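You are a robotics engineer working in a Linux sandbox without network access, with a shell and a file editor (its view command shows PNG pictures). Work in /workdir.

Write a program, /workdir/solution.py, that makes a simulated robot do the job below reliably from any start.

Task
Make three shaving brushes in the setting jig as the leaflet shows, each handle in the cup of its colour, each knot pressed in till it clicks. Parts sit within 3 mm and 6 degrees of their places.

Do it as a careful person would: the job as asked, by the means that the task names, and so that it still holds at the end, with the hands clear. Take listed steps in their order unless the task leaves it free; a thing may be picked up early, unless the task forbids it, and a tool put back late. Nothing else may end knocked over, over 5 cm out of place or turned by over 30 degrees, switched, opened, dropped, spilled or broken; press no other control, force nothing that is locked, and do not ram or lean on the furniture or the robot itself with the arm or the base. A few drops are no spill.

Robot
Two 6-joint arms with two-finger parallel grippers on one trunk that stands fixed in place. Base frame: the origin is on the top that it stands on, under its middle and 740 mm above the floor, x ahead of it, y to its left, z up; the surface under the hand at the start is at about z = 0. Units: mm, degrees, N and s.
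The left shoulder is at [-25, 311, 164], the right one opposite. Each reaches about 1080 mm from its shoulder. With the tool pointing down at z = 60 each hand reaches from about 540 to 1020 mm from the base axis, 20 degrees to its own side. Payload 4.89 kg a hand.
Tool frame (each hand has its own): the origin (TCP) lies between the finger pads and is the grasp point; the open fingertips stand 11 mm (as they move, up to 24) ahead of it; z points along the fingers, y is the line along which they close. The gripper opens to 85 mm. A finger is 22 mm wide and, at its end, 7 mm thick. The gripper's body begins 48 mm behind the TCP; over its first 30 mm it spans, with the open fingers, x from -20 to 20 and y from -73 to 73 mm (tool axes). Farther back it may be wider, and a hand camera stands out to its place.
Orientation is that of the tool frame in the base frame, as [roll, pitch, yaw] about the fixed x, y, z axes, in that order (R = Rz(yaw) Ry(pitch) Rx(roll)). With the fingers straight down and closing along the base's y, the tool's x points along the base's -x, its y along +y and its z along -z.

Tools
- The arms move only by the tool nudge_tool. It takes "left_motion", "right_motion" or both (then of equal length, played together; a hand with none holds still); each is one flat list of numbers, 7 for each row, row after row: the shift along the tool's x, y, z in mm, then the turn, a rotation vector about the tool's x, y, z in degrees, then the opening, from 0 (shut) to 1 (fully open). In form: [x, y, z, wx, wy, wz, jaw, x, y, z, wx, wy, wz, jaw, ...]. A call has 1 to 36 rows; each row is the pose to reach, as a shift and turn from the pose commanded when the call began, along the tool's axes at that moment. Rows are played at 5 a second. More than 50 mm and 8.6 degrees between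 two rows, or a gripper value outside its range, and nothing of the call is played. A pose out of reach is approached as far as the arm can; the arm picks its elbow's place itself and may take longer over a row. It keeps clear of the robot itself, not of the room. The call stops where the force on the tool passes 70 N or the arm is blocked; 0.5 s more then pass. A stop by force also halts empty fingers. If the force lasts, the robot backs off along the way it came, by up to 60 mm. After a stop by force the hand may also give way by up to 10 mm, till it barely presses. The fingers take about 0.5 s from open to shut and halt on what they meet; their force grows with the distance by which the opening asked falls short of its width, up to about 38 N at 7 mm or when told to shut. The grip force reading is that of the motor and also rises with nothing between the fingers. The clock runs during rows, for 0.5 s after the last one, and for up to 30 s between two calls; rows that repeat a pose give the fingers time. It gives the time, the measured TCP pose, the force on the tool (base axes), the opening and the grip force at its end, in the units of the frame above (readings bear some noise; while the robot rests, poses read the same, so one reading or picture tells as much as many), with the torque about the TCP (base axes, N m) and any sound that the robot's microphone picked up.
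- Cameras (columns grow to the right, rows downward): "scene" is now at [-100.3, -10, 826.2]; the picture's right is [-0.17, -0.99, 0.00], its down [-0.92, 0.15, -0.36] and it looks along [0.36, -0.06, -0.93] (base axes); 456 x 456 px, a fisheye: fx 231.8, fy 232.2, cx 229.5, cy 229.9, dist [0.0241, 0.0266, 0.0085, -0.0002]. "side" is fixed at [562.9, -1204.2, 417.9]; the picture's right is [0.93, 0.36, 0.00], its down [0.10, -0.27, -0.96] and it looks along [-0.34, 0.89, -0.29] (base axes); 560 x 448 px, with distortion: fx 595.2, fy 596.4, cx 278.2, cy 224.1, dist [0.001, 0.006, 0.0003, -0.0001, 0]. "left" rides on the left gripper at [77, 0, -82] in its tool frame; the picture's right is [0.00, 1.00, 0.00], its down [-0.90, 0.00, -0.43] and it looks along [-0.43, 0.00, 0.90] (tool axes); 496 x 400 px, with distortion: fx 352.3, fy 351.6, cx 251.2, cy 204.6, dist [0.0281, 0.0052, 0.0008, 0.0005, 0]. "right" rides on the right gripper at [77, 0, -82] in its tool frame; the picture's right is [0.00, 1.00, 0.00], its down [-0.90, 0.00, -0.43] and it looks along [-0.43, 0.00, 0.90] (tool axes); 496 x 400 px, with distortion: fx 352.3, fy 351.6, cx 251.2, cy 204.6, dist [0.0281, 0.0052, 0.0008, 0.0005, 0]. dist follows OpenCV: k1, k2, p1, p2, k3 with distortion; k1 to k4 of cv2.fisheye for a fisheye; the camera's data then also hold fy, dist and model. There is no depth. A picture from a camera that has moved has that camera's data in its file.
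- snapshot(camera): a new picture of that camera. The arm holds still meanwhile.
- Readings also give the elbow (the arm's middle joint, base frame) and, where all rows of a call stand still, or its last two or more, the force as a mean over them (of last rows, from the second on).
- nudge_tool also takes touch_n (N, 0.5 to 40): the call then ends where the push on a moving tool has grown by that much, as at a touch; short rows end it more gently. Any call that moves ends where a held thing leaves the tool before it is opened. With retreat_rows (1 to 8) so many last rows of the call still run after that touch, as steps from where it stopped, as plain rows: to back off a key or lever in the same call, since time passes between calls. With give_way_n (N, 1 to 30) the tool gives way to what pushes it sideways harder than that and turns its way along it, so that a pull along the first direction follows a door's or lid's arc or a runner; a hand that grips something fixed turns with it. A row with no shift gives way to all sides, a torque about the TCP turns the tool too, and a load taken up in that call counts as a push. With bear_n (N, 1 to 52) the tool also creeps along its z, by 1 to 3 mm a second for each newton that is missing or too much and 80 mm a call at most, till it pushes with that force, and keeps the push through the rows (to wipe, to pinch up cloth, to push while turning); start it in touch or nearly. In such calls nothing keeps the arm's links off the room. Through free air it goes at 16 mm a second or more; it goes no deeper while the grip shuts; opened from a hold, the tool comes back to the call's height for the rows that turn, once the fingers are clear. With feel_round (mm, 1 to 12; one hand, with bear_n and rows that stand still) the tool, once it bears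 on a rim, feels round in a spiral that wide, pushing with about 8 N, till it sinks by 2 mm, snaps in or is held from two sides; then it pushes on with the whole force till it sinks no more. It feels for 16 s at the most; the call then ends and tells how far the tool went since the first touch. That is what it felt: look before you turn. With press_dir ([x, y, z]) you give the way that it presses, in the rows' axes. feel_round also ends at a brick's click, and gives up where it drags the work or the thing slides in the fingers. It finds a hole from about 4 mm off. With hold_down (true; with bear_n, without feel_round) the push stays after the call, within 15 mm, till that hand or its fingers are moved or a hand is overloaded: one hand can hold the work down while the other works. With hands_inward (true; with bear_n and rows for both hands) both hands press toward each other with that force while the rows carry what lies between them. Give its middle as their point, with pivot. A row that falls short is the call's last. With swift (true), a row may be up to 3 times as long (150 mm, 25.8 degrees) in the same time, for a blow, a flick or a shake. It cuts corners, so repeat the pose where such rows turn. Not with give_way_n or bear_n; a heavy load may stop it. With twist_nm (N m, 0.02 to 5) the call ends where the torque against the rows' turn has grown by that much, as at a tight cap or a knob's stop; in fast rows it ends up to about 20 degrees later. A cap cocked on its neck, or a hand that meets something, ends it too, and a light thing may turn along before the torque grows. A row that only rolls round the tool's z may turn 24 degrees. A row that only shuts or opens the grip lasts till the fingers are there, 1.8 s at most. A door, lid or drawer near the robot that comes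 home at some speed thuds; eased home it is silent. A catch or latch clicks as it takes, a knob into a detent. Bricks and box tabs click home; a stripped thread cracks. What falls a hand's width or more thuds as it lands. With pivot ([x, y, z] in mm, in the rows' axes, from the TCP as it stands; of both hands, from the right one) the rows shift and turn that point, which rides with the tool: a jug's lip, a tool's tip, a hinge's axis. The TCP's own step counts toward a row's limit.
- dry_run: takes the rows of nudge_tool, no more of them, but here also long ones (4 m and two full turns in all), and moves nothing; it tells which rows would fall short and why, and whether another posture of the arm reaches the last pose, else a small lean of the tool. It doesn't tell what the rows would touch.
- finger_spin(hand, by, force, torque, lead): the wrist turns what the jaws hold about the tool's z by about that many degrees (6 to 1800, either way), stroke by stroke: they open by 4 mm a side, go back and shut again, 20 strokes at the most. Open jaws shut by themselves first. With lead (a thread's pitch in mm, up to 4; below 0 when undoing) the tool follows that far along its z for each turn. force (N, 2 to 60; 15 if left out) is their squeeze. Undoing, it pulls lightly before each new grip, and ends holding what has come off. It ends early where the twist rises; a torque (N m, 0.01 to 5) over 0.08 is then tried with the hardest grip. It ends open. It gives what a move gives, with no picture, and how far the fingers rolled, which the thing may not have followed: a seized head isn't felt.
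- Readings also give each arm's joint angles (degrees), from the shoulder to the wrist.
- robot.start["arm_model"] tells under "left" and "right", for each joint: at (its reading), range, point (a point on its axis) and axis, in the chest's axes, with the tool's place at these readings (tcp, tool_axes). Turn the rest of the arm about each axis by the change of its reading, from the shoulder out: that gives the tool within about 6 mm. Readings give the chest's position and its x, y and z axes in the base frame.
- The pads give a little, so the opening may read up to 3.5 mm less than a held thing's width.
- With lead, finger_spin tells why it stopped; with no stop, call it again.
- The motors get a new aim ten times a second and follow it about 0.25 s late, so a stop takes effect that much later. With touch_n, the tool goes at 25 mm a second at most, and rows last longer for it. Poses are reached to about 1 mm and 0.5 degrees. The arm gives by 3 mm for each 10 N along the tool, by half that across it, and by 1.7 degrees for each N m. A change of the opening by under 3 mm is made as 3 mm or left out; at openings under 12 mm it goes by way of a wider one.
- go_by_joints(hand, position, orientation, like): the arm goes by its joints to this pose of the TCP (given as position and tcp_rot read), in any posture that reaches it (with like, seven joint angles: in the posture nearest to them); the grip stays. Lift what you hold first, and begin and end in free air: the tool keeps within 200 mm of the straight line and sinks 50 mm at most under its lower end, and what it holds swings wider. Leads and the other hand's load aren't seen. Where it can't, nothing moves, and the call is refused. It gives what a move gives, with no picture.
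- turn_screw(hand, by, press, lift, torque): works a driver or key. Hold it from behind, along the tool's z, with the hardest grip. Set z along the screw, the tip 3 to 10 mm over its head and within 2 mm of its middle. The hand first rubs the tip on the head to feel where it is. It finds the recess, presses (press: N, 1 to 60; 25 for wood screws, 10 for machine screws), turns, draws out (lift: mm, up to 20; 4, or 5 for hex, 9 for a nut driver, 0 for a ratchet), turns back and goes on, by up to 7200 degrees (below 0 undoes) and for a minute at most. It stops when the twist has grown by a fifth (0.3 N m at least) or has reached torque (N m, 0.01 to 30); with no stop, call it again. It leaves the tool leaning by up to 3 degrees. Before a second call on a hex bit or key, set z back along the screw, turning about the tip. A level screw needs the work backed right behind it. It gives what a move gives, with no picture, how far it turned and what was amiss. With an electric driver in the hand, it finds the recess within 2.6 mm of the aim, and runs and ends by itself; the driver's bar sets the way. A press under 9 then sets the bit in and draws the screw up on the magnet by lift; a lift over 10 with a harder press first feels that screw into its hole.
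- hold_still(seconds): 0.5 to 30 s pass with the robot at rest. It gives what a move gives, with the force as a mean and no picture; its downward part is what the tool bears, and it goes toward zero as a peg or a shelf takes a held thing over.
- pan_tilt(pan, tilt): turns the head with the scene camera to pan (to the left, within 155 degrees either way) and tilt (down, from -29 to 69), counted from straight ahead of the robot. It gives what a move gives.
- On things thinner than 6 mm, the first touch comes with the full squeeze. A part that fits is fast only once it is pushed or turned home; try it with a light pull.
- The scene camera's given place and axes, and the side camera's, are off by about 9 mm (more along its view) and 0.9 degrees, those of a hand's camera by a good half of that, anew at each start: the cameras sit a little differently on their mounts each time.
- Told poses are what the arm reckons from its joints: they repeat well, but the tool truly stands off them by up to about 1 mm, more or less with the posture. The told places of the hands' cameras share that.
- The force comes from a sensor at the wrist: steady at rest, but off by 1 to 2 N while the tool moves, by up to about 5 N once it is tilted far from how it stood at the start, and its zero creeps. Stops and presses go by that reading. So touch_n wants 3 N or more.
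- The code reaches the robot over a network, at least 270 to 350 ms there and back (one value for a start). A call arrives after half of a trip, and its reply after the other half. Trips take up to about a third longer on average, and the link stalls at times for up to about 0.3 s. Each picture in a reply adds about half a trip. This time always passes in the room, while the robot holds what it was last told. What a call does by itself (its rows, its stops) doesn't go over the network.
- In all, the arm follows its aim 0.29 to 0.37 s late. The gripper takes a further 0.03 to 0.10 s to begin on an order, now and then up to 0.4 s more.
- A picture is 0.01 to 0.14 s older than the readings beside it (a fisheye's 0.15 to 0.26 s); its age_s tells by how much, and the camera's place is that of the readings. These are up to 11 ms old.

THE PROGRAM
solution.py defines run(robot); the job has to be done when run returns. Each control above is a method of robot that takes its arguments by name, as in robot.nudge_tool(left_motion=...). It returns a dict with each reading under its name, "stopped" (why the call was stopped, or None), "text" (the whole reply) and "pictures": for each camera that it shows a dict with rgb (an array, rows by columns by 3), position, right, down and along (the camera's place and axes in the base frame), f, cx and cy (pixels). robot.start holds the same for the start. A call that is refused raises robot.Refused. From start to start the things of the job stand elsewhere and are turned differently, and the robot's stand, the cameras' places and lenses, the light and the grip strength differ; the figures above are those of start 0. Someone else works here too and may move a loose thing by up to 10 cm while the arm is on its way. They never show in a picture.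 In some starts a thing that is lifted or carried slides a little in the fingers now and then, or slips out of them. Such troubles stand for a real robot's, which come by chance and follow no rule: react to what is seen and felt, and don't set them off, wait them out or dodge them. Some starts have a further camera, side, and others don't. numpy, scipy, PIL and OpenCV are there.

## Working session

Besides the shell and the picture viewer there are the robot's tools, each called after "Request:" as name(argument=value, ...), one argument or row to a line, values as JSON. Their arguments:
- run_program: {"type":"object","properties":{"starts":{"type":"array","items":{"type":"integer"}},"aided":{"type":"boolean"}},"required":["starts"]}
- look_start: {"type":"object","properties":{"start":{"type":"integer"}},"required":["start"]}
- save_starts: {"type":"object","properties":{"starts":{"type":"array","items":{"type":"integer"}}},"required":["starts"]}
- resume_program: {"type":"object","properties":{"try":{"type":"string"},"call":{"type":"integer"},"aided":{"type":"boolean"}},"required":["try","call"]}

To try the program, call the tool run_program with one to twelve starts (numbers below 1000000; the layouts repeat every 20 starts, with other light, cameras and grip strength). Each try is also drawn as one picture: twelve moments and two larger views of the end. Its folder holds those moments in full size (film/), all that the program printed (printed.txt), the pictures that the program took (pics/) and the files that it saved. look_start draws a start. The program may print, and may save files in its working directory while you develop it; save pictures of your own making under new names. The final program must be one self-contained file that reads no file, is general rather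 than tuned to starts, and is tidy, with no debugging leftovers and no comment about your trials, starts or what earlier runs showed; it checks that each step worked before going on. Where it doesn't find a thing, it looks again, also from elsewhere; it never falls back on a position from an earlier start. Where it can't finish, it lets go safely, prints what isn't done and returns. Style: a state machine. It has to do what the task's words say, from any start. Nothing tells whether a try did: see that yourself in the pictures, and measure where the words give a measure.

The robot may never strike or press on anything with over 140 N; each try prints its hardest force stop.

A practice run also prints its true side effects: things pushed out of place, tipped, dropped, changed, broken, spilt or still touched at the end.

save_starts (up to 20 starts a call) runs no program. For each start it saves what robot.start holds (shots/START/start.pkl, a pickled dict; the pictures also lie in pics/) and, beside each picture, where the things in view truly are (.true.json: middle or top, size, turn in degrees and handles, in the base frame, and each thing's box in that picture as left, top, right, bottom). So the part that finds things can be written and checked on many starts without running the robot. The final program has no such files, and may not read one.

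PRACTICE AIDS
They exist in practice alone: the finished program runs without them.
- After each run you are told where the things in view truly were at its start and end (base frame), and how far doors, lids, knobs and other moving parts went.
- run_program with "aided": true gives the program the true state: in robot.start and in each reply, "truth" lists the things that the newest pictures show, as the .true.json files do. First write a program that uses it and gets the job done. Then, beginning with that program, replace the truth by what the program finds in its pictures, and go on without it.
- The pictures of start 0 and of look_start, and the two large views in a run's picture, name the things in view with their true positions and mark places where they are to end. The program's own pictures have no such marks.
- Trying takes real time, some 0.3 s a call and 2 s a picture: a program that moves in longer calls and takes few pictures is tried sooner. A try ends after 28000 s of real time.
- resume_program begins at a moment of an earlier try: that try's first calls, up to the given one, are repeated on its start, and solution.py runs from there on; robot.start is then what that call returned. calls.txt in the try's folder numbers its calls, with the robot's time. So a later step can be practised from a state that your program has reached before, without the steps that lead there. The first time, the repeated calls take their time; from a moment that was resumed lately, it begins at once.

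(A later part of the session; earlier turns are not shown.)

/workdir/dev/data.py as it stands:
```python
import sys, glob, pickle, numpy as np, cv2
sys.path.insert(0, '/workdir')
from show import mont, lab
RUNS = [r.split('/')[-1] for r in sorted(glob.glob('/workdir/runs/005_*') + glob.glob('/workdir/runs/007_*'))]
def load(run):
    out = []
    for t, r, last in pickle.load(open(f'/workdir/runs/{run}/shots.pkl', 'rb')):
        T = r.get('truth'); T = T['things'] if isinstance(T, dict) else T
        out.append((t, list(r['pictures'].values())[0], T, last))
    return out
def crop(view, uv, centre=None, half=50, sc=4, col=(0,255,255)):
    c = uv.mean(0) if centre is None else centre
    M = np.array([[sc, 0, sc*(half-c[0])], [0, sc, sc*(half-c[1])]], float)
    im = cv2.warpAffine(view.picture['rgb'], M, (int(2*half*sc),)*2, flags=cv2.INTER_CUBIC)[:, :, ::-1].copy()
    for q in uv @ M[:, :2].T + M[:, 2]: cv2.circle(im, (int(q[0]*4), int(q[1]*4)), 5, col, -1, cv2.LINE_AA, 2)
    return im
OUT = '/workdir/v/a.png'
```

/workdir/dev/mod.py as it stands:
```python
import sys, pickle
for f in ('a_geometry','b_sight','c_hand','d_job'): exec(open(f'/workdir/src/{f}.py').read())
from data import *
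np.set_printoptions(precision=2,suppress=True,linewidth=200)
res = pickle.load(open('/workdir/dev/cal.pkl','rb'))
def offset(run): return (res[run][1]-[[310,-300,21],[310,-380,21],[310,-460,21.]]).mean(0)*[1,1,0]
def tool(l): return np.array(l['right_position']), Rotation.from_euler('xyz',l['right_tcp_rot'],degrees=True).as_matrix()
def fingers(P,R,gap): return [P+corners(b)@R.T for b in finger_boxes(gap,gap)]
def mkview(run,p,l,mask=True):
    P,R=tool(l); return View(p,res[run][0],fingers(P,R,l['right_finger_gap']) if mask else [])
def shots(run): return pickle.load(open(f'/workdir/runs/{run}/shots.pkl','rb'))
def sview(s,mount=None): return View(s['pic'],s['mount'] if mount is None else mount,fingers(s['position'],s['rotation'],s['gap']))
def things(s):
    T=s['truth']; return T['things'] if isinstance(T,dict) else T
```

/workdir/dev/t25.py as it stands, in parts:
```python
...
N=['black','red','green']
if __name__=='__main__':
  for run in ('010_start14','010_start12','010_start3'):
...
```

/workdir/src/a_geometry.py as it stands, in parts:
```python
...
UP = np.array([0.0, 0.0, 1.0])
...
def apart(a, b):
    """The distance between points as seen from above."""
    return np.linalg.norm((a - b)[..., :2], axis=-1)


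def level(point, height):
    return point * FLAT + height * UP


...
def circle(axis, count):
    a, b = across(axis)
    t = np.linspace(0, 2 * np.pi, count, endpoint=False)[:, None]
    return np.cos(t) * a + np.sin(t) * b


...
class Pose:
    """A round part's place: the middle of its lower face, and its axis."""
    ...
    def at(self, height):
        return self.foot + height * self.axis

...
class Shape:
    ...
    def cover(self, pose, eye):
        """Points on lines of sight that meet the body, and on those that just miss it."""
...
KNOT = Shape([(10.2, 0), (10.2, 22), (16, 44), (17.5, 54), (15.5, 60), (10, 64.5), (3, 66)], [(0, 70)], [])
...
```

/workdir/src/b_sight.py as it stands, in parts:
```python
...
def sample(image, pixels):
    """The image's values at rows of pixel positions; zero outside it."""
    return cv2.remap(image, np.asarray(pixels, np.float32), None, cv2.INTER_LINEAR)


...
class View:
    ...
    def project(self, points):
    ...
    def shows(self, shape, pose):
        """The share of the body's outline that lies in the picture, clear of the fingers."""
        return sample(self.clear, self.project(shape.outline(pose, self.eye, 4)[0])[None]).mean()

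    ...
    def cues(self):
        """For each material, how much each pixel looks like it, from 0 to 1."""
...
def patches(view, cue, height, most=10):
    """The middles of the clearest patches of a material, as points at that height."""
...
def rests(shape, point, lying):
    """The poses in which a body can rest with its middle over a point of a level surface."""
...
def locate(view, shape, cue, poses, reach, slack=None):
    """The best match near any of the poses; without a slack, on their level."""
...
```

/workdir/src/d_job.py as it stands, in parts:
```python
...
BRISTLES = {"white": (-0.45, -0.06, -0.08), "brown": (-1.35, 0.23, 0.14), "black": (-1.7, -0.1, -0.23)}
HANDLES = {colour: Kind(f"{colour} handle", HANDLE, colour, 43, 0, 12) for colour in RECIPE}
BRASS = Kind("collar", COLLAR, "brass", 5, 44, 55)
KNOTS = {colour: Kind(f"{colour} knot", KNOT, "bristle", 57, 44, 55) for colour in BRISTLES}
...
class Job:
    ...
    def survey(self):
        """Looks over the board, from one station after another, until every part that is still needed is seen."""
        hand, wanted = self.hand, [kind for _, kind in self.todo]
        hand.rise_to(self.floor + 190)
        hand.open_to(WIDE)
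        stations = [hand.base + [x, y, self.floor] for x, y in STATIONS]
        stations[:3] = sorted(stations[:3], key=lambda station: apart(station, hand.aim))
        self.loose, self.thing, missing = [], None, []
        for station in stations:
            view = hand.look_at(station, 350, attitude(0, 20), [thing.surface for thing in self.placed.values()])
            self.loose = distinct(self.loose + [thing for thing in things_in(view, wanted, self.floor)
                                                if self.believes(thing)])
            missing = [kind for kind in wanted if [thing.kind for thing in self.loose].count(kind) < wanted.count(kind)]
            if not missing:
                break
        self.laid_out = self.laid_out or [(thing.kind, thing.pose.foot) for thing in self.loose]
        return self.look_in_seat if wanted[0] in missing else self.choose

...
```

```bash
cd /workdir/dev; cat > tr.py <<'EOF'
from mod import *
S=shots(sys.argv[1]); last={}
for i,s in enumerate(S):
    for t in things(s) or []:
        n=t['name']
        if n=='brass collar' or 'centre' not in t: continue
        c=np.array(t['centre'])
        if n in last and np.linalg.norm(c-last[n])>3 and (len(sys.argv)<3 or sys.argv[2] in n): print(i,s['t'],s['state'],n,last[n],'->',c,t.get('tilt'),'tcp',s['position'])
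        last[n]=c
EOF
python tr.py 012_start9 board; python tr.py 012_start9 "red handle"; cd ..; grep -n -E "SNAP|TROUBLE|TOUCH|stopped" runs/012_start9/log.txt | head -0
```

```text
83 619.0 aim shaving brush kit board [ 335. -380.   11.] -> [ 326. -421.   11.] 0 tcp [ 360.7 -459.8  113.4]
19 139.3 survey red handle [ 250. -180.   37.] -> [ 364. -361.   26.] 90 tcp [ 356.4 -419.9  254.8]
83 619.0 aim red handle [ 364. -361.   26.] -> [ 381. -511.   26.] 90 tcp [ 360.7 -459.8  113.4]
130 1139.7 aim red handle [ 381. -511.   26.] -> [ 399. -509.   26.] 90 tcp [ 362.2 -299.3  145.9]
```

```bash
cd /workdir; grep -E "^= .*knot" runs/012_start5/log.txt | cut -c1-500 | head -5; grep -A8 "^check.*white" runs/012_start7/log.txt | head -12
```

```text
= green handle [321.0, -180.0, 37.0] 0 2.60; red handle [250.0, -180.0, 37.0] 0 2.59; collar [391.0, -105.0, 14.0] 0 2.54; collar [320.0, -105.0, 14.0] 0 2.51; collar [250.0, -105.0, 14.0] 0 2.48; black knot [250.0, -595.0, 42.0] 0 2.33; black handle [391.0, -180.0, 37.0] 0 2.23; brown knot [390.0, -595.0, 42.0] 0 2.22; white knot [320.0, -595.0, 42.0] 0 1.92
= red handle [250.0, -180.0, 37.0] 0 2.61; green handle [320.0, -180.0, 37.0] 0 2.61; collar [390.0, -105.0, 14.0] 0 2.59; collar [320.0, -105.0, 14.0] 0 2.53; collar [250.0, -105.0, 14.0] 0 2.52; white knot [250.0, -595.0, 42.0] 0 2.36; black handle [389.0, -238.0, 37.0] 0 2.31; brown knot [390.0, -595.0, 42.0] 0 2.25; white knot [320.0, -595.0, 42.0] 0 1.93; white knot [192.0, -1.0, 25.0] 81 1.35
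= red handle [223.0, -275.0, 37.0] 0 2.62; green handle [320.0, -180.0, 37.0] 0 2.61; collar [390.0, -105.0, 14.0] 0 2.57; collar [320.0, -105.0, 14.0] 0 2.54; collar [250.0, -105.0, 14.0] 0 2.50; brown knot [390.0, -595.0, 42.0] 0 2.31; white knot [250.0, -595.0, 42.0] 0 2.28; white knot [320.0, -595.0, 42.0] 0 1.87; white knot [192.0, -12.0, 25.0] 81 1.38; white knot [192.0, -57.0, 25.0] 81 1.32
= collar [250.0, -105.0, 14.0] 0 2.54; collar [338.0, -167.0, 14.0] 0 2.50; white knot [250.0, -595.0, 42.0] 0 2.35; brown knot [390.0, -595.0, 42.0] 0 2.24; white knot [320.0, -595.0, 42.0] 0 2.05
= white knot [320.0, -594.0, 42.0] 0 2.02; brown knot [384.0, -548.0, 42.0] 0 2.00; white knot [192.0, -12.0, 25.0] 81 1.37; white knot [196.0, -52.0, 25.0] 81 1.33
check ('black', 'white knot')
  t=575.8 n=1 p=[308.1, -300.0, 205.7] r=[-179.9, 0.2, -180.0] F=[0.2, -0.8, -0.3] gap=52.0  
  t=577.0 n=1 p=[310.1, -300.4, 205.7] r=[-179.9, 0.2, -180.0] F=[-0.1, -0.7, -0.2] gap=52.0  
  t=578.4 n=2 p=[309.9, -300.4, 206.9] r=[-179.9, 0.2, -180.0] F=[-0.8, -1.3, -0.8] gap=52.0  
  SNAP 66
  ~ locate [ 308.9 -300.4   65.2] tilt 0 e 0.25 m 0.50
TROUBLE the white knot is not seen in its place
recover ('black', 'white knot')
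  t=580.5 n=3 p=[309.9, -300.4, 206.9] r=[-179.9, 0.2, -180.0] F=[-0.5, -1.2, -0.3] gap=52.0  
```

```bash
cd /workdir; n=$(grep -n "SNAP 83" runs/012_start9/log.txt | cut -d: -f1); sed -n "$((n-26)),$((n+3))p" runs/012_start9/log.txt | cut -c1-170; cd dev; cat > sv.py <<'EOF'
from mod import *
S=shots(sys.argv[1]); ims=[lab(S[int(i)]['pic']['rgb'][:,:,::-1].copy(),f"{i} {S[int(i)]['state']}") if 0 else S[int(i)]['pic']['rgb'][:,:,::-1].copy() for i in sys.argv[2:]]
for im,i in zip(ims,sys.argv[2:]): cv2.putText(im,f"{i} {S[int(i)]['state']}",(5,15),0,.5,(0,255,255),1)
n=3 if len(ims)!=4 else 2
while len(ims)%n and len(ims)>n: ims.append(ims[0]*0)
cv2.imwrite(OUT,np.vstack([np.hstack(ims[i:i+n]) for i in range(0,len(ims),n)]))
EOF
python sv.py 012_start9 22 23 82 83
```

```text
approach ('green', 'collar')
  t=592.4 n=2 p=[355.9, -419.9, 253.9] r=[180.0, -20.0, 179.9] F=[0.3, -0.1, 2.5] gap=64.4  
  t=594.4 n=5 p=[381.7, -196.9, 254.5] r=[-179.7, -0.2, -179.9] F=[0.1, -0.5, 0.7] gap=64.4  
  t=596.5 n=6 p=[381.9, -196.7, 145.2] r=[179.8, 0.3, -179.9] F=[0.5, -0.3, 1.2] gap=64.4  
  SNAP 80
  t=598.4 n=2 p=[344.8, -157.5, 144.7] r=[180.0, 0.2, -179.9] F=[-0.5, -0.6, 1.3] gap=64.4  
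  t=600.0 n=3 p=[344.9, -157.0, 119.6] r=[179.9, -0.1, -179.9] F=[0.3, -0.1, 2.0] gap=64.4  
  SNAP 81
  ~ triangulate [ 345.  -156.9    9.6] tilt 0 e 0.88 m 0.46
= [ 345.  -156.9    9.6] [0. 0. 1.]
grasp ('green', 'collar')
  dry every row is in reach
  t=602.6 n=2 p=[344.9, -157.0, 119.6] r=[179.9, 0.0, -179.9] F=[0.3, -0.1, 1.8] gap=52.5  
  t=603.8 n=1 p=[344.9, -157.0, 119.6] r=[179.9, 0.0, -179.9] F=[0.2, -0.2, 1.9] gap=52.5  
  t=605.4 n=3 p=[345.1, -156.7, 79.5] r=[179.9, -0.1, -179.9] F=[0.3, -0.2, 1.4] gap=52.5  
  t=609.0 n=13 p=[345.1, -156.5, 34.1] r=[179.9, 0.0, -179.9] F=[-0.9, -0.6, 1.3] gap=52.5  
  SNAP 82
  ~ locate [ 345.8 -156.7    9.6] tilt 0 e 0.88 m 0.52
  t=611.5 n=4 p=[345.0, -156.5, 34.3] r=[179.9, 0.0, -179.9] F=[-0.7, -0.3, 1.4] gap=33.6  
= load [-0.8 -0.  24.7] [0.  0.1] 
carry ('green', 'collar')
  t=612.7 n=1 p=[344.5, -156.9, 58.1] r=[179.9, 0.0, -179.9] F=[0.1, -0.6, 1.4] gap=33.6  
  t=614.5 n=4 p=[360.4, -249.6, 57.9] r=[179.9, -0.1, -179.9] F=[0.2, 0.1, 0.6] gap=33.6  
  t=617.2 n=9 p=[363.0, -455.1, 64.1] r=[179.8, 0.4, -179.9] F=[6.2, 22.9, 19.3] gap=33.6  
  t=619.0 n=4 p=[360.7, -459.8, 113.4] r=[179.9, 0.0, -179.9] F=[-0.4, -0.7, 0.1] gap=33.6  
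aim ('green', 'collar')
  SNAP 83
TROUBLE the place for the collar is not seen
recover ('green', 'collar')
  t=621.3 n=3 p=[360.8, -459.8, 113.4] r=[179.9, 0.0, -179.9] F=[-0.3, -0.4, 0.1] gap=33.6  
```

View /workdir/v/a.png

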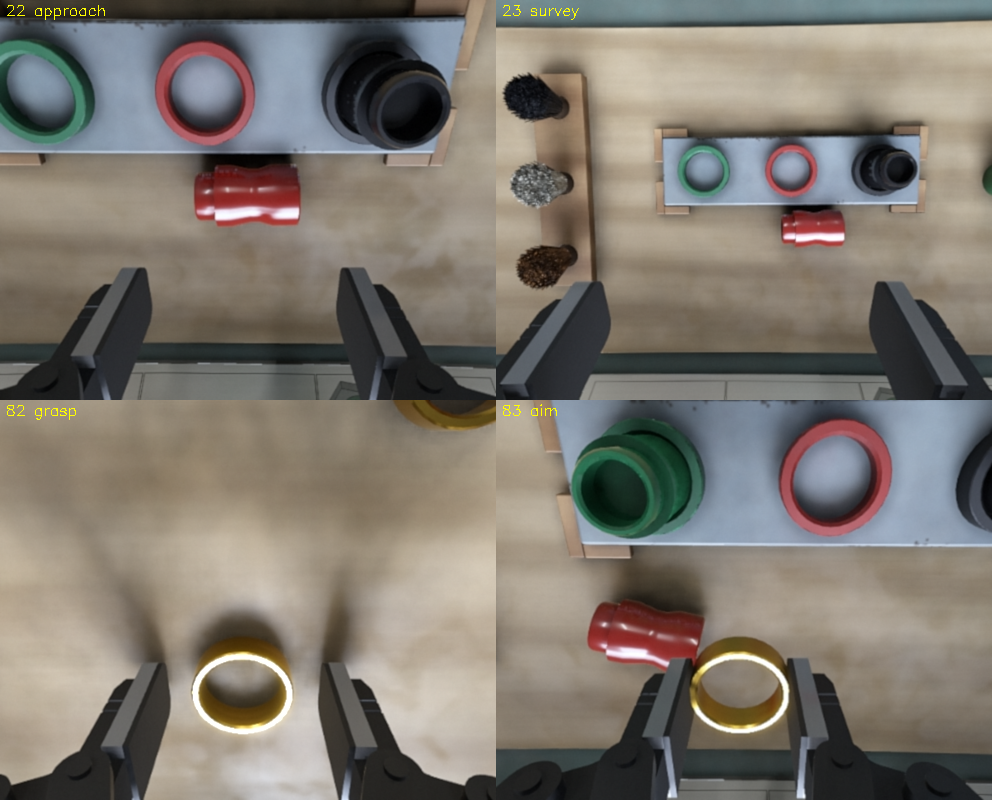

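```bash
cd /workdir/dev; cat > t28.py <<'EOF'
from mod import *
import glob
rows=[]
def tint(v,pose):
    px=v.project(KNOT.cover(pose,v.eye)[0]); return np.median(sample(v.tints,px[None])[0],axis=0)
for run in [r.split('/')[-1] for r in sorted(glob.glob('/workdir/runs/01[0-2]_*'))]:
    for i,s in enumerate(shots(run)):
        if s['state'] not in ('survey','approach','grasp'): continue
        v=None
        for t in things(s) or []:
            if 'knot' in t['name'] and t['tilt']<3 and t['centre'][2]<50:
                v=v or sview(s); p=Pose(np.array(t['centre'])-33*UP,UP)
                if v.shows(KNOT,p)>0.85: rows.append((run,i,s['state'],t['name'].split()[0],tint(v,p)))
pickle.dump(rows,open('tint2.pkl','wb'))
for c in BRISTLES:
    for st in ('survey','approach','grasp'):
        T=np.array([r[4] for r in rows if r[3]==c and r[2]==st]); print(c,st,len(T),T.min(0),np.median(T,0),T.max(0))
bad=[r for r in rows if min(BRISTLES,key=lambda c:np.linalg.norm((r[4]-BRISTLES[c])*[.4,1,1]))!=r[3]]
for r in bad: print(r)
EOF
python t28.py
```

```text
white survey 65 [-0.5  -0.12 -0.14] [-0.3  -0.07 -0.11] [ 0.19 -0.02 -0.07]
white approach 37 [-0.86 -0.12 -0.15] [-0.52 -0.07 -0.08] [-0.03 -0.03 -0.04]
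white grasp 14 [-0.73 -0.07 -0.1 ] [-0.62 -0.06 -0.05] [-0.33 -0.    0.02]
brown survey 85 [-1.4   0.19  0.09] [-1.27  0.23  0.16] [-0.78  0.29  0.23]
brown approach 52 [-1.51  0.17  0.05] [-1.26  0.22  0.12] [-0.69  0.27  0.19]
brown grasp 13 [-1.3   0.14  0.04] [-1.12  0.22  0.14] [-0.66  0.26  0.2 ]
black survey 85 [-1.77 -0.15 -0.31] [-1.49 -0.09 -0.24] [-1.01  0.07 -0.14]
black approach 36 [-2.08 -0.16 -0.3 ] [-1.78 -0.1  -0.23] [-1.57  0.04 -0.18]
black grasp 17 [-2.32 -0.13 -0.27] [-1.85 -0.09 -0.2 ] [-1.56 -0.03 -0.13]
('012_start5', 15, 'survey', 'black', array([-1.02,  0.07, -0.25], dtype=float32))
('012_start5', 32, 'survey', 'black', array([-1.02,  0.06, -0.25], dtype=float32))
('012_start5', 59, 'survey', 'black', array([-1.01,  0.07, -0.25], dtype=float32))
('012_start7', 109, 'grasp', 'brown', array([-0.66,  0.14,  0.04], dtype=float32))
```

```bash
cd /workdir/dev; cat > t29.py <<'EOF'
from mod import *
import glob
rows=[]
def feats(v,pose):
    px=v.project(KNOT.cover(pose,v.eye)[0]); a=sample(v.tints,px[None])[0]
    ring=level(pose.at(33),9)+np.arange(30,70,5)[:,None,None]*circle(UP,36)
    q=v.project(ring.reshape(-1,3)); ok=sample(v.clear,q[None])[0]>.99; b=sample(v.tints,q[None])[0][ok]
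    warm=b[:,1]+b[:,2]; b=b[(b[:,0]>np.percentile(b[:,0],50))]
    return np.r_[np.percentile(a[:,0],[20,50,85]),np.median(a[:,1:],0),np.median(b,0)]
def add(run,i,st,T,mk):
    v=None
    for t in T or []:
        if 'knot' in t['name'] and t['tilt']<3 and t['centre'][2]<50:
            v=v or mk(); p=Pose(np.array(t['centre'])-33*UP,UP)
            if v.shows(KNOT,p)>0.85: rows.append((run,i,st,t['name'].split()[0],feats(v,p)))
for run in [r.split('/')[-1] for r in sorted(glob.glob('/workdir/runs/01[0-2]_*'))]:
    for i,s in enumerate(shots(run)):
        if s['state'] in ('survey','approach','find_jig'): add(run,i,s['state'] if s['state']=='approach' else 'survey',things(s),lambda:sview(s))
for run in RUNS:
    for i,(t,p,T,l) in enumerate(load(run)):
        if t=='survey' or t.startswith('pre'): add(run,i,'survey' if t=='survey' else 'approach',T,lambda:mkview(run,p,l))
pickle.dump(rows,open('tint2.pkl','wb'))
EOF
python t29.py; cat > t30.py <<'EOF'
import pickle,numpy as np
np.set_printoptions(precision=2,suppress=True,linewidth=200)
rows=pickle.load(open('tint2.pkl','rb'))
for name,f in (('global',lambda x:x[:5]),('local',lambda x:x[:5]-x[[5,5,5,6,7]])):
  print(name)
  for c in ('white','brown','black'):
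    for st in ('survey','approach'):
        T=np.array([f(r[4]) for r in rows if r[3]==c and r[2]==st]); print(c,st.ljust(8),len(T),T.min(0),np.median(T,0),T.max(0))
EOF
python t30.py
```

```text
global
white survey   130 [-0.87 -0.59 -0.35 -0.12 -0.14] [-0.59 -0.38 -0.15 -0.07 -0.1 ] [-0.05  0.19  0.49  0.02  0.01]
white approach 57 [-1.04 -0.86 -0.62 -0.12 -0.15] [-0.74 -0.54 -0.32 -0.07 -0.08] [-0.32 -0.03  0.22 -0.03 -0.04]
brown survey   142 [-1.73 -1.4  -1.13  0.11  0.05] [-1.48 -1.25 -0.93  0.22  0.15] [-1.   -0.78  0.06  0.29  0.23]
brown approach 92 [-1.86 -1.61 -1.22  0.17  0.05] [-1.54 -1.29 -0.93  0.22  0.12] [-0.99 -0.69 -0.32  0.29  0.21]
black survey   150 [-2.14 -1.79 -1.29 -0.19 -0.33] [-1.86 -1.53 -0.88 -0.09 -0.24] [-1.12 -0.76  0.61  0.07  0.02]
black approach 73 [-2.45 -2.08 -1.51 -0.16 -0.3 ] [-2.15 -1.79 -1.28 -0.1  -0.23] [-1.79 -1.55 -1.02  0.04 -0.18]
local
white survey   130 [-0.9  -0.68 -0.4  -0.1  -0.13] [-0.71 -0.49 -0.26 -0.05 -0.09] [-0.5  -0.31  0.04  0.03  0.02]
white approach 57 [-1.08 -0.89 -0.66 -0.08 -0.14] [-0.84 -0.63 -0.39 -0.05 -0.05] [-0.43 -0.29 -0.13 -0.01 -0.01]
brown survey   142 [-1.74 -1.53 -1.19  0.12  0.08] [-1.56 -1.33 -0.99  0.23  0.17] [-1.22 -0.86 -0.01  0.27  0.22]
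brown approach 92 [-1.96 -1.71 -1.32  0.19  0.1 ] [-1.62 -1.39 -1.03  0.25  0.17] [-1.22 -0.96 -0.67  0.3   0.26]
black survey   150 [-2.14 -1.85 -1.47 -0.16 -0.31] [-2.02 -1.68 -1.09 -0.07 -0.23] [-1.85 -1.49  0.05  0.12  0.03]
black approach 73 [-2.46 -2.17 -1.55 -0.14 -0.26] [-2.24 -1.88 -1.35 -0.09 -0.21] [-1.84 -1.62 -1.08  0.08 -0.15]
```

```bash
cd /workdir/dev; cat >> t30.py <<'EOF'
P={'white':(-0.75,-0.05,-0.08),'brown':(-1.58,0.24,0.17),'black':(-2.1,-0.08,-0.22)}
M=[]
for r in rows:
    x=(r[4][:5]-r[4][[5,5,5,6,7]])[[0,3,4]]; d={c:np.linalg.norm((x-P[c])*[.4,1,1]) for c in P}
    M.append((min(d[c] for c in P if c!=r[3])-d[r[3]],r[:4],x))
for m in sorted(M,key=lambda m:m[0])[:5]: print(m)
EOF
python t30.py | tail -5; cat > t31.py <<'EOF'
from mod import *
import glob
R={}
for run in [r.split('/')[-1] for r in sorted(glob.glob('/workdir/runs/01[1-2]_*'))]:
    if run=='012_start9': continue
    for i,s in enumerate(shots(run)):
        if s['state'] not in ('check','look_in_seat'): continue
        v=sview(s); T=things(s)
        for cup,f in s['cups'].items():
            if apart(f,s['position'])>20: continue
            for kind,nm in ((HANDLES[cup],'handle'),(BRASS,'collar'),(KNOTS['white'],'knot')):
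                p=Pose(f+kind.seat*UP,UP); has=[any(n in t['name'] and 'centre' in t and apart(np.array(t['centre']),f)<4 for t in T) for n in('handle','collar','knot')]
                k=('handle','collar','knot').index(nm)
                if sum(has) not in (k,k+1): continue
                m=locate(v,kind.shape,kind.cue,[p],1.5); R.setdefault((nm,has[k]),[]).append((m.edges,m.material,m.score,apart(m.pose.foot,f)))
for k,v in R.items(): v=np.array(v); print(k,len(v),v.min(0),np.median(v,0),v.max(0))
EOF
python t31.py; cd ..; grep -h -E "^= .*(handle|knot|collar)" runs/012*/log.txt | tr ';' '\n' | grep -E "\] [0-9]{2} " | awk '{print}' | sort | uniq | head -40
```

```text
(np.float64(-0.01410017699702315), ('011_start3', 0, 'survey', 'black'), array([-2.01,  0.06,  0.03]))
(np.float64(-0.0002353643284345175), ('011_start5', 0, 'survey', 'black'), array([-1.86,  0.08, -0.02]))
(np.float64(0.00634296868795492), ('012_start5', 0, 'survey', 'black'), array([-1.85,  0.08, -0.03]))
(np.float64(0.0636133804526966), ('010_start3', 36, 'survey', 'black'), array([-2.03,  0.05, -0.  ]))
(np.float64(0.08344993665369152), ('010_start3', 0, 'survey', 'black'), array([-2.04,  0.04, -0.01]))
('handle', True) 27 [0.62 0.27 1.63 0.06] [0.72 0.56 1.95 0.7 ] [0.81 0.63 2.2  3.07]
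('collar', False) 27 [0.38 0.   0.76 0.13] [0.43 0.   0.85 1.35] [0.5  0.   1.   3.54]
('collar', True) 31 [0.79 0.06 1.71 0.06] [0.89 0.41 2.21 0.89] [0.91 0.59 2.39 1.39]
('knot', False) 31 [ 0.06 -0.03  0.17  3.12] [0.17 0.05 0.39 4.52] [0.31 0.12 0.67 7.23]
('knot', True) 27 [0.25 0.5  0.99 0.26] [0.47 0.63 1.59 0.89] [0.69 0.7  2.07 1.82]
 green handle [407.0, -250.0, 26.0] 90 2.13
 red handle [362.0, -359.0, 27.0] 90 1.78
 red handle [362.0, -360.0, 27.0] 90 1.74
 red handle [362.0, -360.0, 27.0] 90 1.75
 red handle [362.0, -360.0, 27.0] 90 1.76
 red handle [362.0, -360.0, 27.0] 90 1.77
 red handle [362.0, -360.0, 27.0] 90 1.79
 red handle [364.0, -360.0, 27.0] 90 2.17
 red handle [377.0, -370.0, 26.0] 90 2.19
 white knot [186.0, -52.0, 25.0] 81 1.38
 white knot [186.0, -54.0, 25.0] 81 1.41
 white knot [187.0, -54.0, 25.0] 81 1.32
 white knot [192.0, -1.0, 25.0] 81 1.35
 white knot [192.0, -10.0, 25.0] 81 1.31
 white knot [192.0, -12.0, 25.0] 81 1.32
 white knot [192.0, -12.0, 25.0] 81 1.36
 white knot [192.0, -12.0, 25.0] 81 1.37
 white knot [192.0, -12.0, 25.0] 81 1.38
 white knot [192.0, -12.0, 25.0] 81 1.40
 white knot [192.0, -30.0, 25.0] 81 1.34
 white knot [192.0, -57.0, 25.0] 81 1.32
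 white knot [193.0, 0.0, 25.0] 81 1.30
 white knot [196.0, -52.0, 25.0] 81 1.33
 white knot [196.0, -63.0, 25.0] 81 1.30
 white knot [404.0, -157.0, 25.0] 81 1.60
```

```bash
cd /workdir; grep -B7 "^TROUBLE stopped" runs/012_start9/log.txt | cut -c1-210; grep -n -A14 -m1 "^set_down" runs/012_start7/log.txt | cut -c1-150; cd dev; python - <<'EOF'
from mod import *
S=shots('012_start5'); ims=[]
for i,s in enumerate(S):
    if s['state']=='survey':
        v=sview(s); q=v.project(np.array([192,-30,25.]))
        if 0<q[0]<496 and 0<q[1]<400: ims=[s['pic']['rgb'][:,:,::-1].copy(),cv2.cvtColor((v.cues['bristle']*255).astype(np.uint8),8)]; cv2.circle(ims[0],tuple(q.astype(int).tolist()),30,(0,255,255),1)
cv2.imwrite(OUT,np.hstack(ims))
EOF
```

```text
TROUBLE the place for the collar is not seen
recover ('green', 'collar')
  t=1085.1 n=3 p=[362.1, -459.5, 113.2] r=[-179.9, -0.1, 179.9] F=[0.2, -1.0, 1.0] gap=33.2  
set_down ('green', 'collar')
  dry every row is in reach
  t=1086.8 n=1 p=[362.2, -459.7, 133.7] r=[-179.9, 0.0, 179.9] F=[0.0, -0.4, 0.6] gap=33.2  
  t=1089.0 n=13 p=[372.0, -333.1, 133.3] r=[-179.9, 0.0, 139.0] F=[0.2, 0.0, 1.4] gap=0.0 stopped in row 7 (right hand): the held thing left the tool; the commanded pose is now the measured one ['heard: thud']
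TROUBLE stopped in row 7 (right hand): the held thing left the tool; the commanded pose is now the measured one
--
recover ('black', 'white knot')
  t=1141.9 n=3 p=[362.2, -299.3, 145.8] r=[179.8, -0.1, -179.9] F=[-0.7, 0.5, 1.3] gap=35.7  
set_down ('black', 'white knot')
  dry every row is in reach
  t=1143.4 n=1 p=[361.9, -299.5, 166.0] r=[179.8, -0.1, -179.8] F=[0.4, -0.5, 1.0] gap=35.7  
  t=1147.1 n=13 p=[385.4, -185.1, 166.4] r=[-179.8, -0.3, -90.1] F=[-0.2, -0.9, 1.3] gap=35.3  
  t=1148.9 n=5 p=[384.6, -185.6, 87.0] r=[-179.9, -0.3, -90.1] F=[0.2, -0.2, 1.5] gap=0.0 stopped in row 5 (right hand): the held thing left the tool; the commanded pose is now the measured one 
TROUBLE stopped in row 5 (right hand): the held thing left the tool; the commanded pose is now the measured one
178:set_down ('green', 'green handle')
179-  dry every row is in reach
180-  t=218.8 n=2 p=[424.1, -249.5, 67.3] r=[-179.9, -7.8, -179.9] F=[-0.9, -0.3, -0.5] gap=34.0  
181-  t=222.8 n=15 p=[412.8, -184.4, 67.6] r=[-179.4, -8.2, -81.1] F=[-0.3, -0.5, -1.3] gap=34.0  
182-  t=224.2 n=2 p=[411.7, -184.3, 54.9] r=[-179.2, -8.4, -80.8] F=[0.0, -0.6, -0.1] gap=34.0  
183-  t=227.1 n=13 p=[412.8, -183.7, 34.2] r=[-179.3, -8.3, -80.8] F=[0.0, -0.3, 0.6] gap=34.0 TOUCH 
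184-  t=228.9 n=3 p=[412.8, -183.8, 34.2] r=[-179.3, -8.3, -80.9] F=[-0.6, -0.2, 0.2] gap=52.0  
185-  t=230.9 n=5 p=[410.1, -174.6, 98.7] r=[-179.3, -8.3, -80.8] F=[-0.7, 0.2, -0.9] gap=52.0  
186-choose ('green', 'green handle')
187-approach ('green', 'green handle')
188-  t=232.5 n=2 p=[410.2, -174.7, 98.6] r=[-179.3, -8.3, -80.9] F=[-0.7, 0.1, -0.9] gap=64.0  
189-  t=233.9 n=2 p=[409.9, -174.6, 144.7] r=[-179.2, -8.3, -80.9] F=[-0.2, 0.1, -1.7] gap=64.0  
190-  t=238.0 n=15 p=[386.0, -153.5, 144.5] r=[-180.0, -0.2, 179.9] F=[-0.2, -0.4, 0.0] gap=64.0  
191-  t=239.3 n=2 p=[386.1, -153.6, 144.5] r=[-180.0, -0.2, -180.0] F=[-0.2, -0.6, 0.0] gap=64.0  
192-  SNAP 29
```

View /workdir/v/a.png

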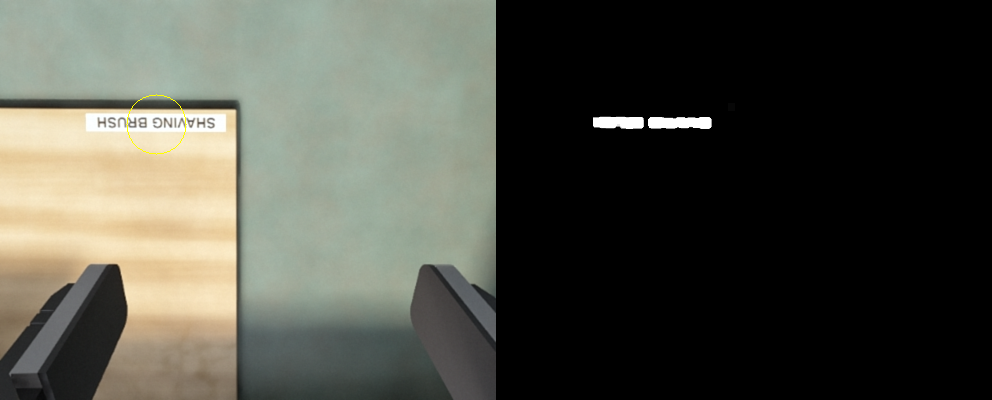

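```bash
cd /workdir/dev; cat > t32.py <<'EOF'
from mod import *
import glob
from multiprocessing import Pool
cv2.setNumThreads(1)
KINDS=[*HANDLES.values(),BRASS,KNOTS['white']]
def cands(v,T,tag):
    out=[]
    for kind in KINDS:
        sh=kind.shape
        for spot in patches(v,kind.cue,9+sh.height/2):
            for lying in (False,True):
                m=locate(v,sh,kind.cue,rests(sh,level(spot,9),lying),20)
                if v.shows(sh,m.pose)<0.85: continue
                mid=m.pose.at(sh.height/2); key='knot' if sh is KNOT else kind.name
                ok=any(key in t['name'] and 'centre' in t and apart(np.array(t['centre']),mid)<9 and (t['tilt']>45)==lying and t['centre'][2]<48 for t in T)
                other=min([apart(np.array(t['centre']),mid) for t in T if 'centre' in t and any(w in t['name'] for w in('knot','handle','collar'))]+[apart(np.array([310,y,0]),mid) for y in(-300,-380,-460)])
                out.append((tag,key,lying,ok,float(m.edges),float(m.material),mid.round().tolist(),round(other)))
                if not lying and m.score>1.8: break
    return out
def job(a):
    run,i=a
    if run[:3] in('005','007'):
        t,p,T,l=load(run)[i]; return cands(mkview(run,p,l),T,a)
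    s=shots(run)[i]; return cands(sview(s),things(s),a)
if __name__=='__main__':
    J=[]
    for run in [r.split('/')[-1] for r in sorted(glob.glob('/workdir/runs/01[1-2]_*'))]:
        J+=[(run,i) for i,s in enumerate(shots(run)) if s['state']=='survey' and not(run=='012_start9' and i>30)][:10]
    for run in RUNS: J+=[(run,i) for i,x in enumerate(load(run)) if x[0] in('survey','end','final')]
    print(len(J),set(x[0].split()[0] for x in load(RUNS[0]))|set(x[0].split()[0] for x in load(RUNS[-1])))
    with Pool(2) as P: R=sum(P.map(job,J),[])
    pickle.dump(R,open('r32.pkl','wb'))
EOF
time python t32.py; cat > t33.py <<'EOF'
import pickle,numpy as np
np.set_printoptions(precision=2,suppress=True,linewidth=200)
R=pickle.load(open('r32.pkl','rb'))
for key in sorted({r[1] for r in R}):
    for ly in (False,True):
        P=np.array([r[4:6] for r in R if r[1:4]==(key,ly,True)]).reshape(-1,2); N=[r for r in R if r[1:4]==(key,ly,False) and r[7]>26]
        N.sort(key=lambda r:-2*r[4]-r[5])
        print(key,ly,len(P),*( [np.percentile(P,[0,5,50],axis=0).T.ravel(),np.percentile(P@[2,1],[0,5,50])] if len(P) else []),'| neg',[(round(r[4],2),round(r[5],2),r[6][:2]) for r in N[:3]])
EOF
python t33.py
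```

```text
127 {'survey', 'over', 'leaf', 'at', 'final', 'cal', 'scene', 'lift', 'standoff', 'done', 'pre'}
Still running in the background as job /tmp/bash_jobs.1000/0fdc79af3f7a (pid 3844).
```

```bash
cd /workdir/dev; sleep 420; cat /tmp/bash_jobs.1000/0fdc79af3f7a/stdout /tmp/bash_jobs.1000/0fdc79af3f7a/stderr
```

```text
127 {'survey', 'over', 'leaf', 'at', 'final', 'cal', 'scene', 'lift', 'standoff', 'done', 'pre'}
black handle False 39 [0.64 0.65 0.73 0.09 0.12 0.7 ] [1.4  1.5  2.11] | neg [(0.28, 0.58, [330.0, -491.0]), (0.29, 0.53, [331.0, -487.0]), (0.28, 0.55, [332.0, -487.0])]
black handle True 2 [0.35 0.36 0.42 0.6  0.6  0.62] [1.35 1.36 1.46] | neg [(0.52, 0.55, [589.0, -472.0]), (0.48, 0.57, [579.0, -494.0]), (0.49, 0.51, [572.0, -490.0])]
collar False 121 [0.46 0.82 0.88 0.22 0.54 0.78] [1.24 2.2  2.53] | neg [(0.87, 0.09, [310.0, -273.0]), (0.85, 0.11, [310.0, -273.0]), (0.31, -0.04, [570.0, -436.0])]
collar True 0 | neg [(0.59, -0.11, [286.0, -394.0]), (0.49, 0.0, [274.0, -473.0]), (0.46, -0.0, [612.0, -361.0])]
green handle False 39 [0.75 0.81 0.85 0.8  0.82 0.93] [2.31 2.53 2.61] | neg [(0.28, 0.42, [384.0, -264.0]), (0.18, 0.22, [565.0, -386.0]), (0.19, 0.19, [309.0, -140.0])]
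green handle True 2 [0.45 0.46 0.54 0.35 0.38 0.62] [1.26 1.3  1.69] | neg [(0.37, 0.21, [561.0, -384.0]), (0.33, 0.21, [557.0, -402.0]), (0.33, 0.19, [561.0, -405.0])]
knot False 128 [0.34 0.44 0.72 0.6  0.66 0.74] [1.32 1.57 2.13] | neg [(0.38, 0.64, [350.0, -520.0]), (0.4, 0.47, [330.0, -481.0]), (0.38, 0.48, [330.0, -478.0])]
knot True 8 [0.41 0.41 0.66 0.29 0.37 0.56] [1.34 1.37 1.86] | neg [(0.52, 0.42, [321.0, -486.0]), (0.54, 0.38, [315.0, -272.0]), (0.49, 0.45, [332.0, -476.0])]
red handle False 34 [0.75 0.83 0.86 0.84 0.88 0.93] [2.42 2.56 2.64] | neg [(0.42, 0.03, [306.0, -352.0]), (0.46, -0.04, [308.0, -353.0]), (0.44, -0.0, [307.0, -351.0])]
red handle True 8 [0.43 0.44 0.5  0.58 0.58 0.73] [1.52 1.53 1.66] | neg [(0.29, 0.22, [573.0, -360.0]), (0.27, 0.25, [572.0, -391.0]), (0.29, 0.22, [573.0, -368.0])]

real	10m35.772s
user	20m27.809s
sys	0m5.998s
```

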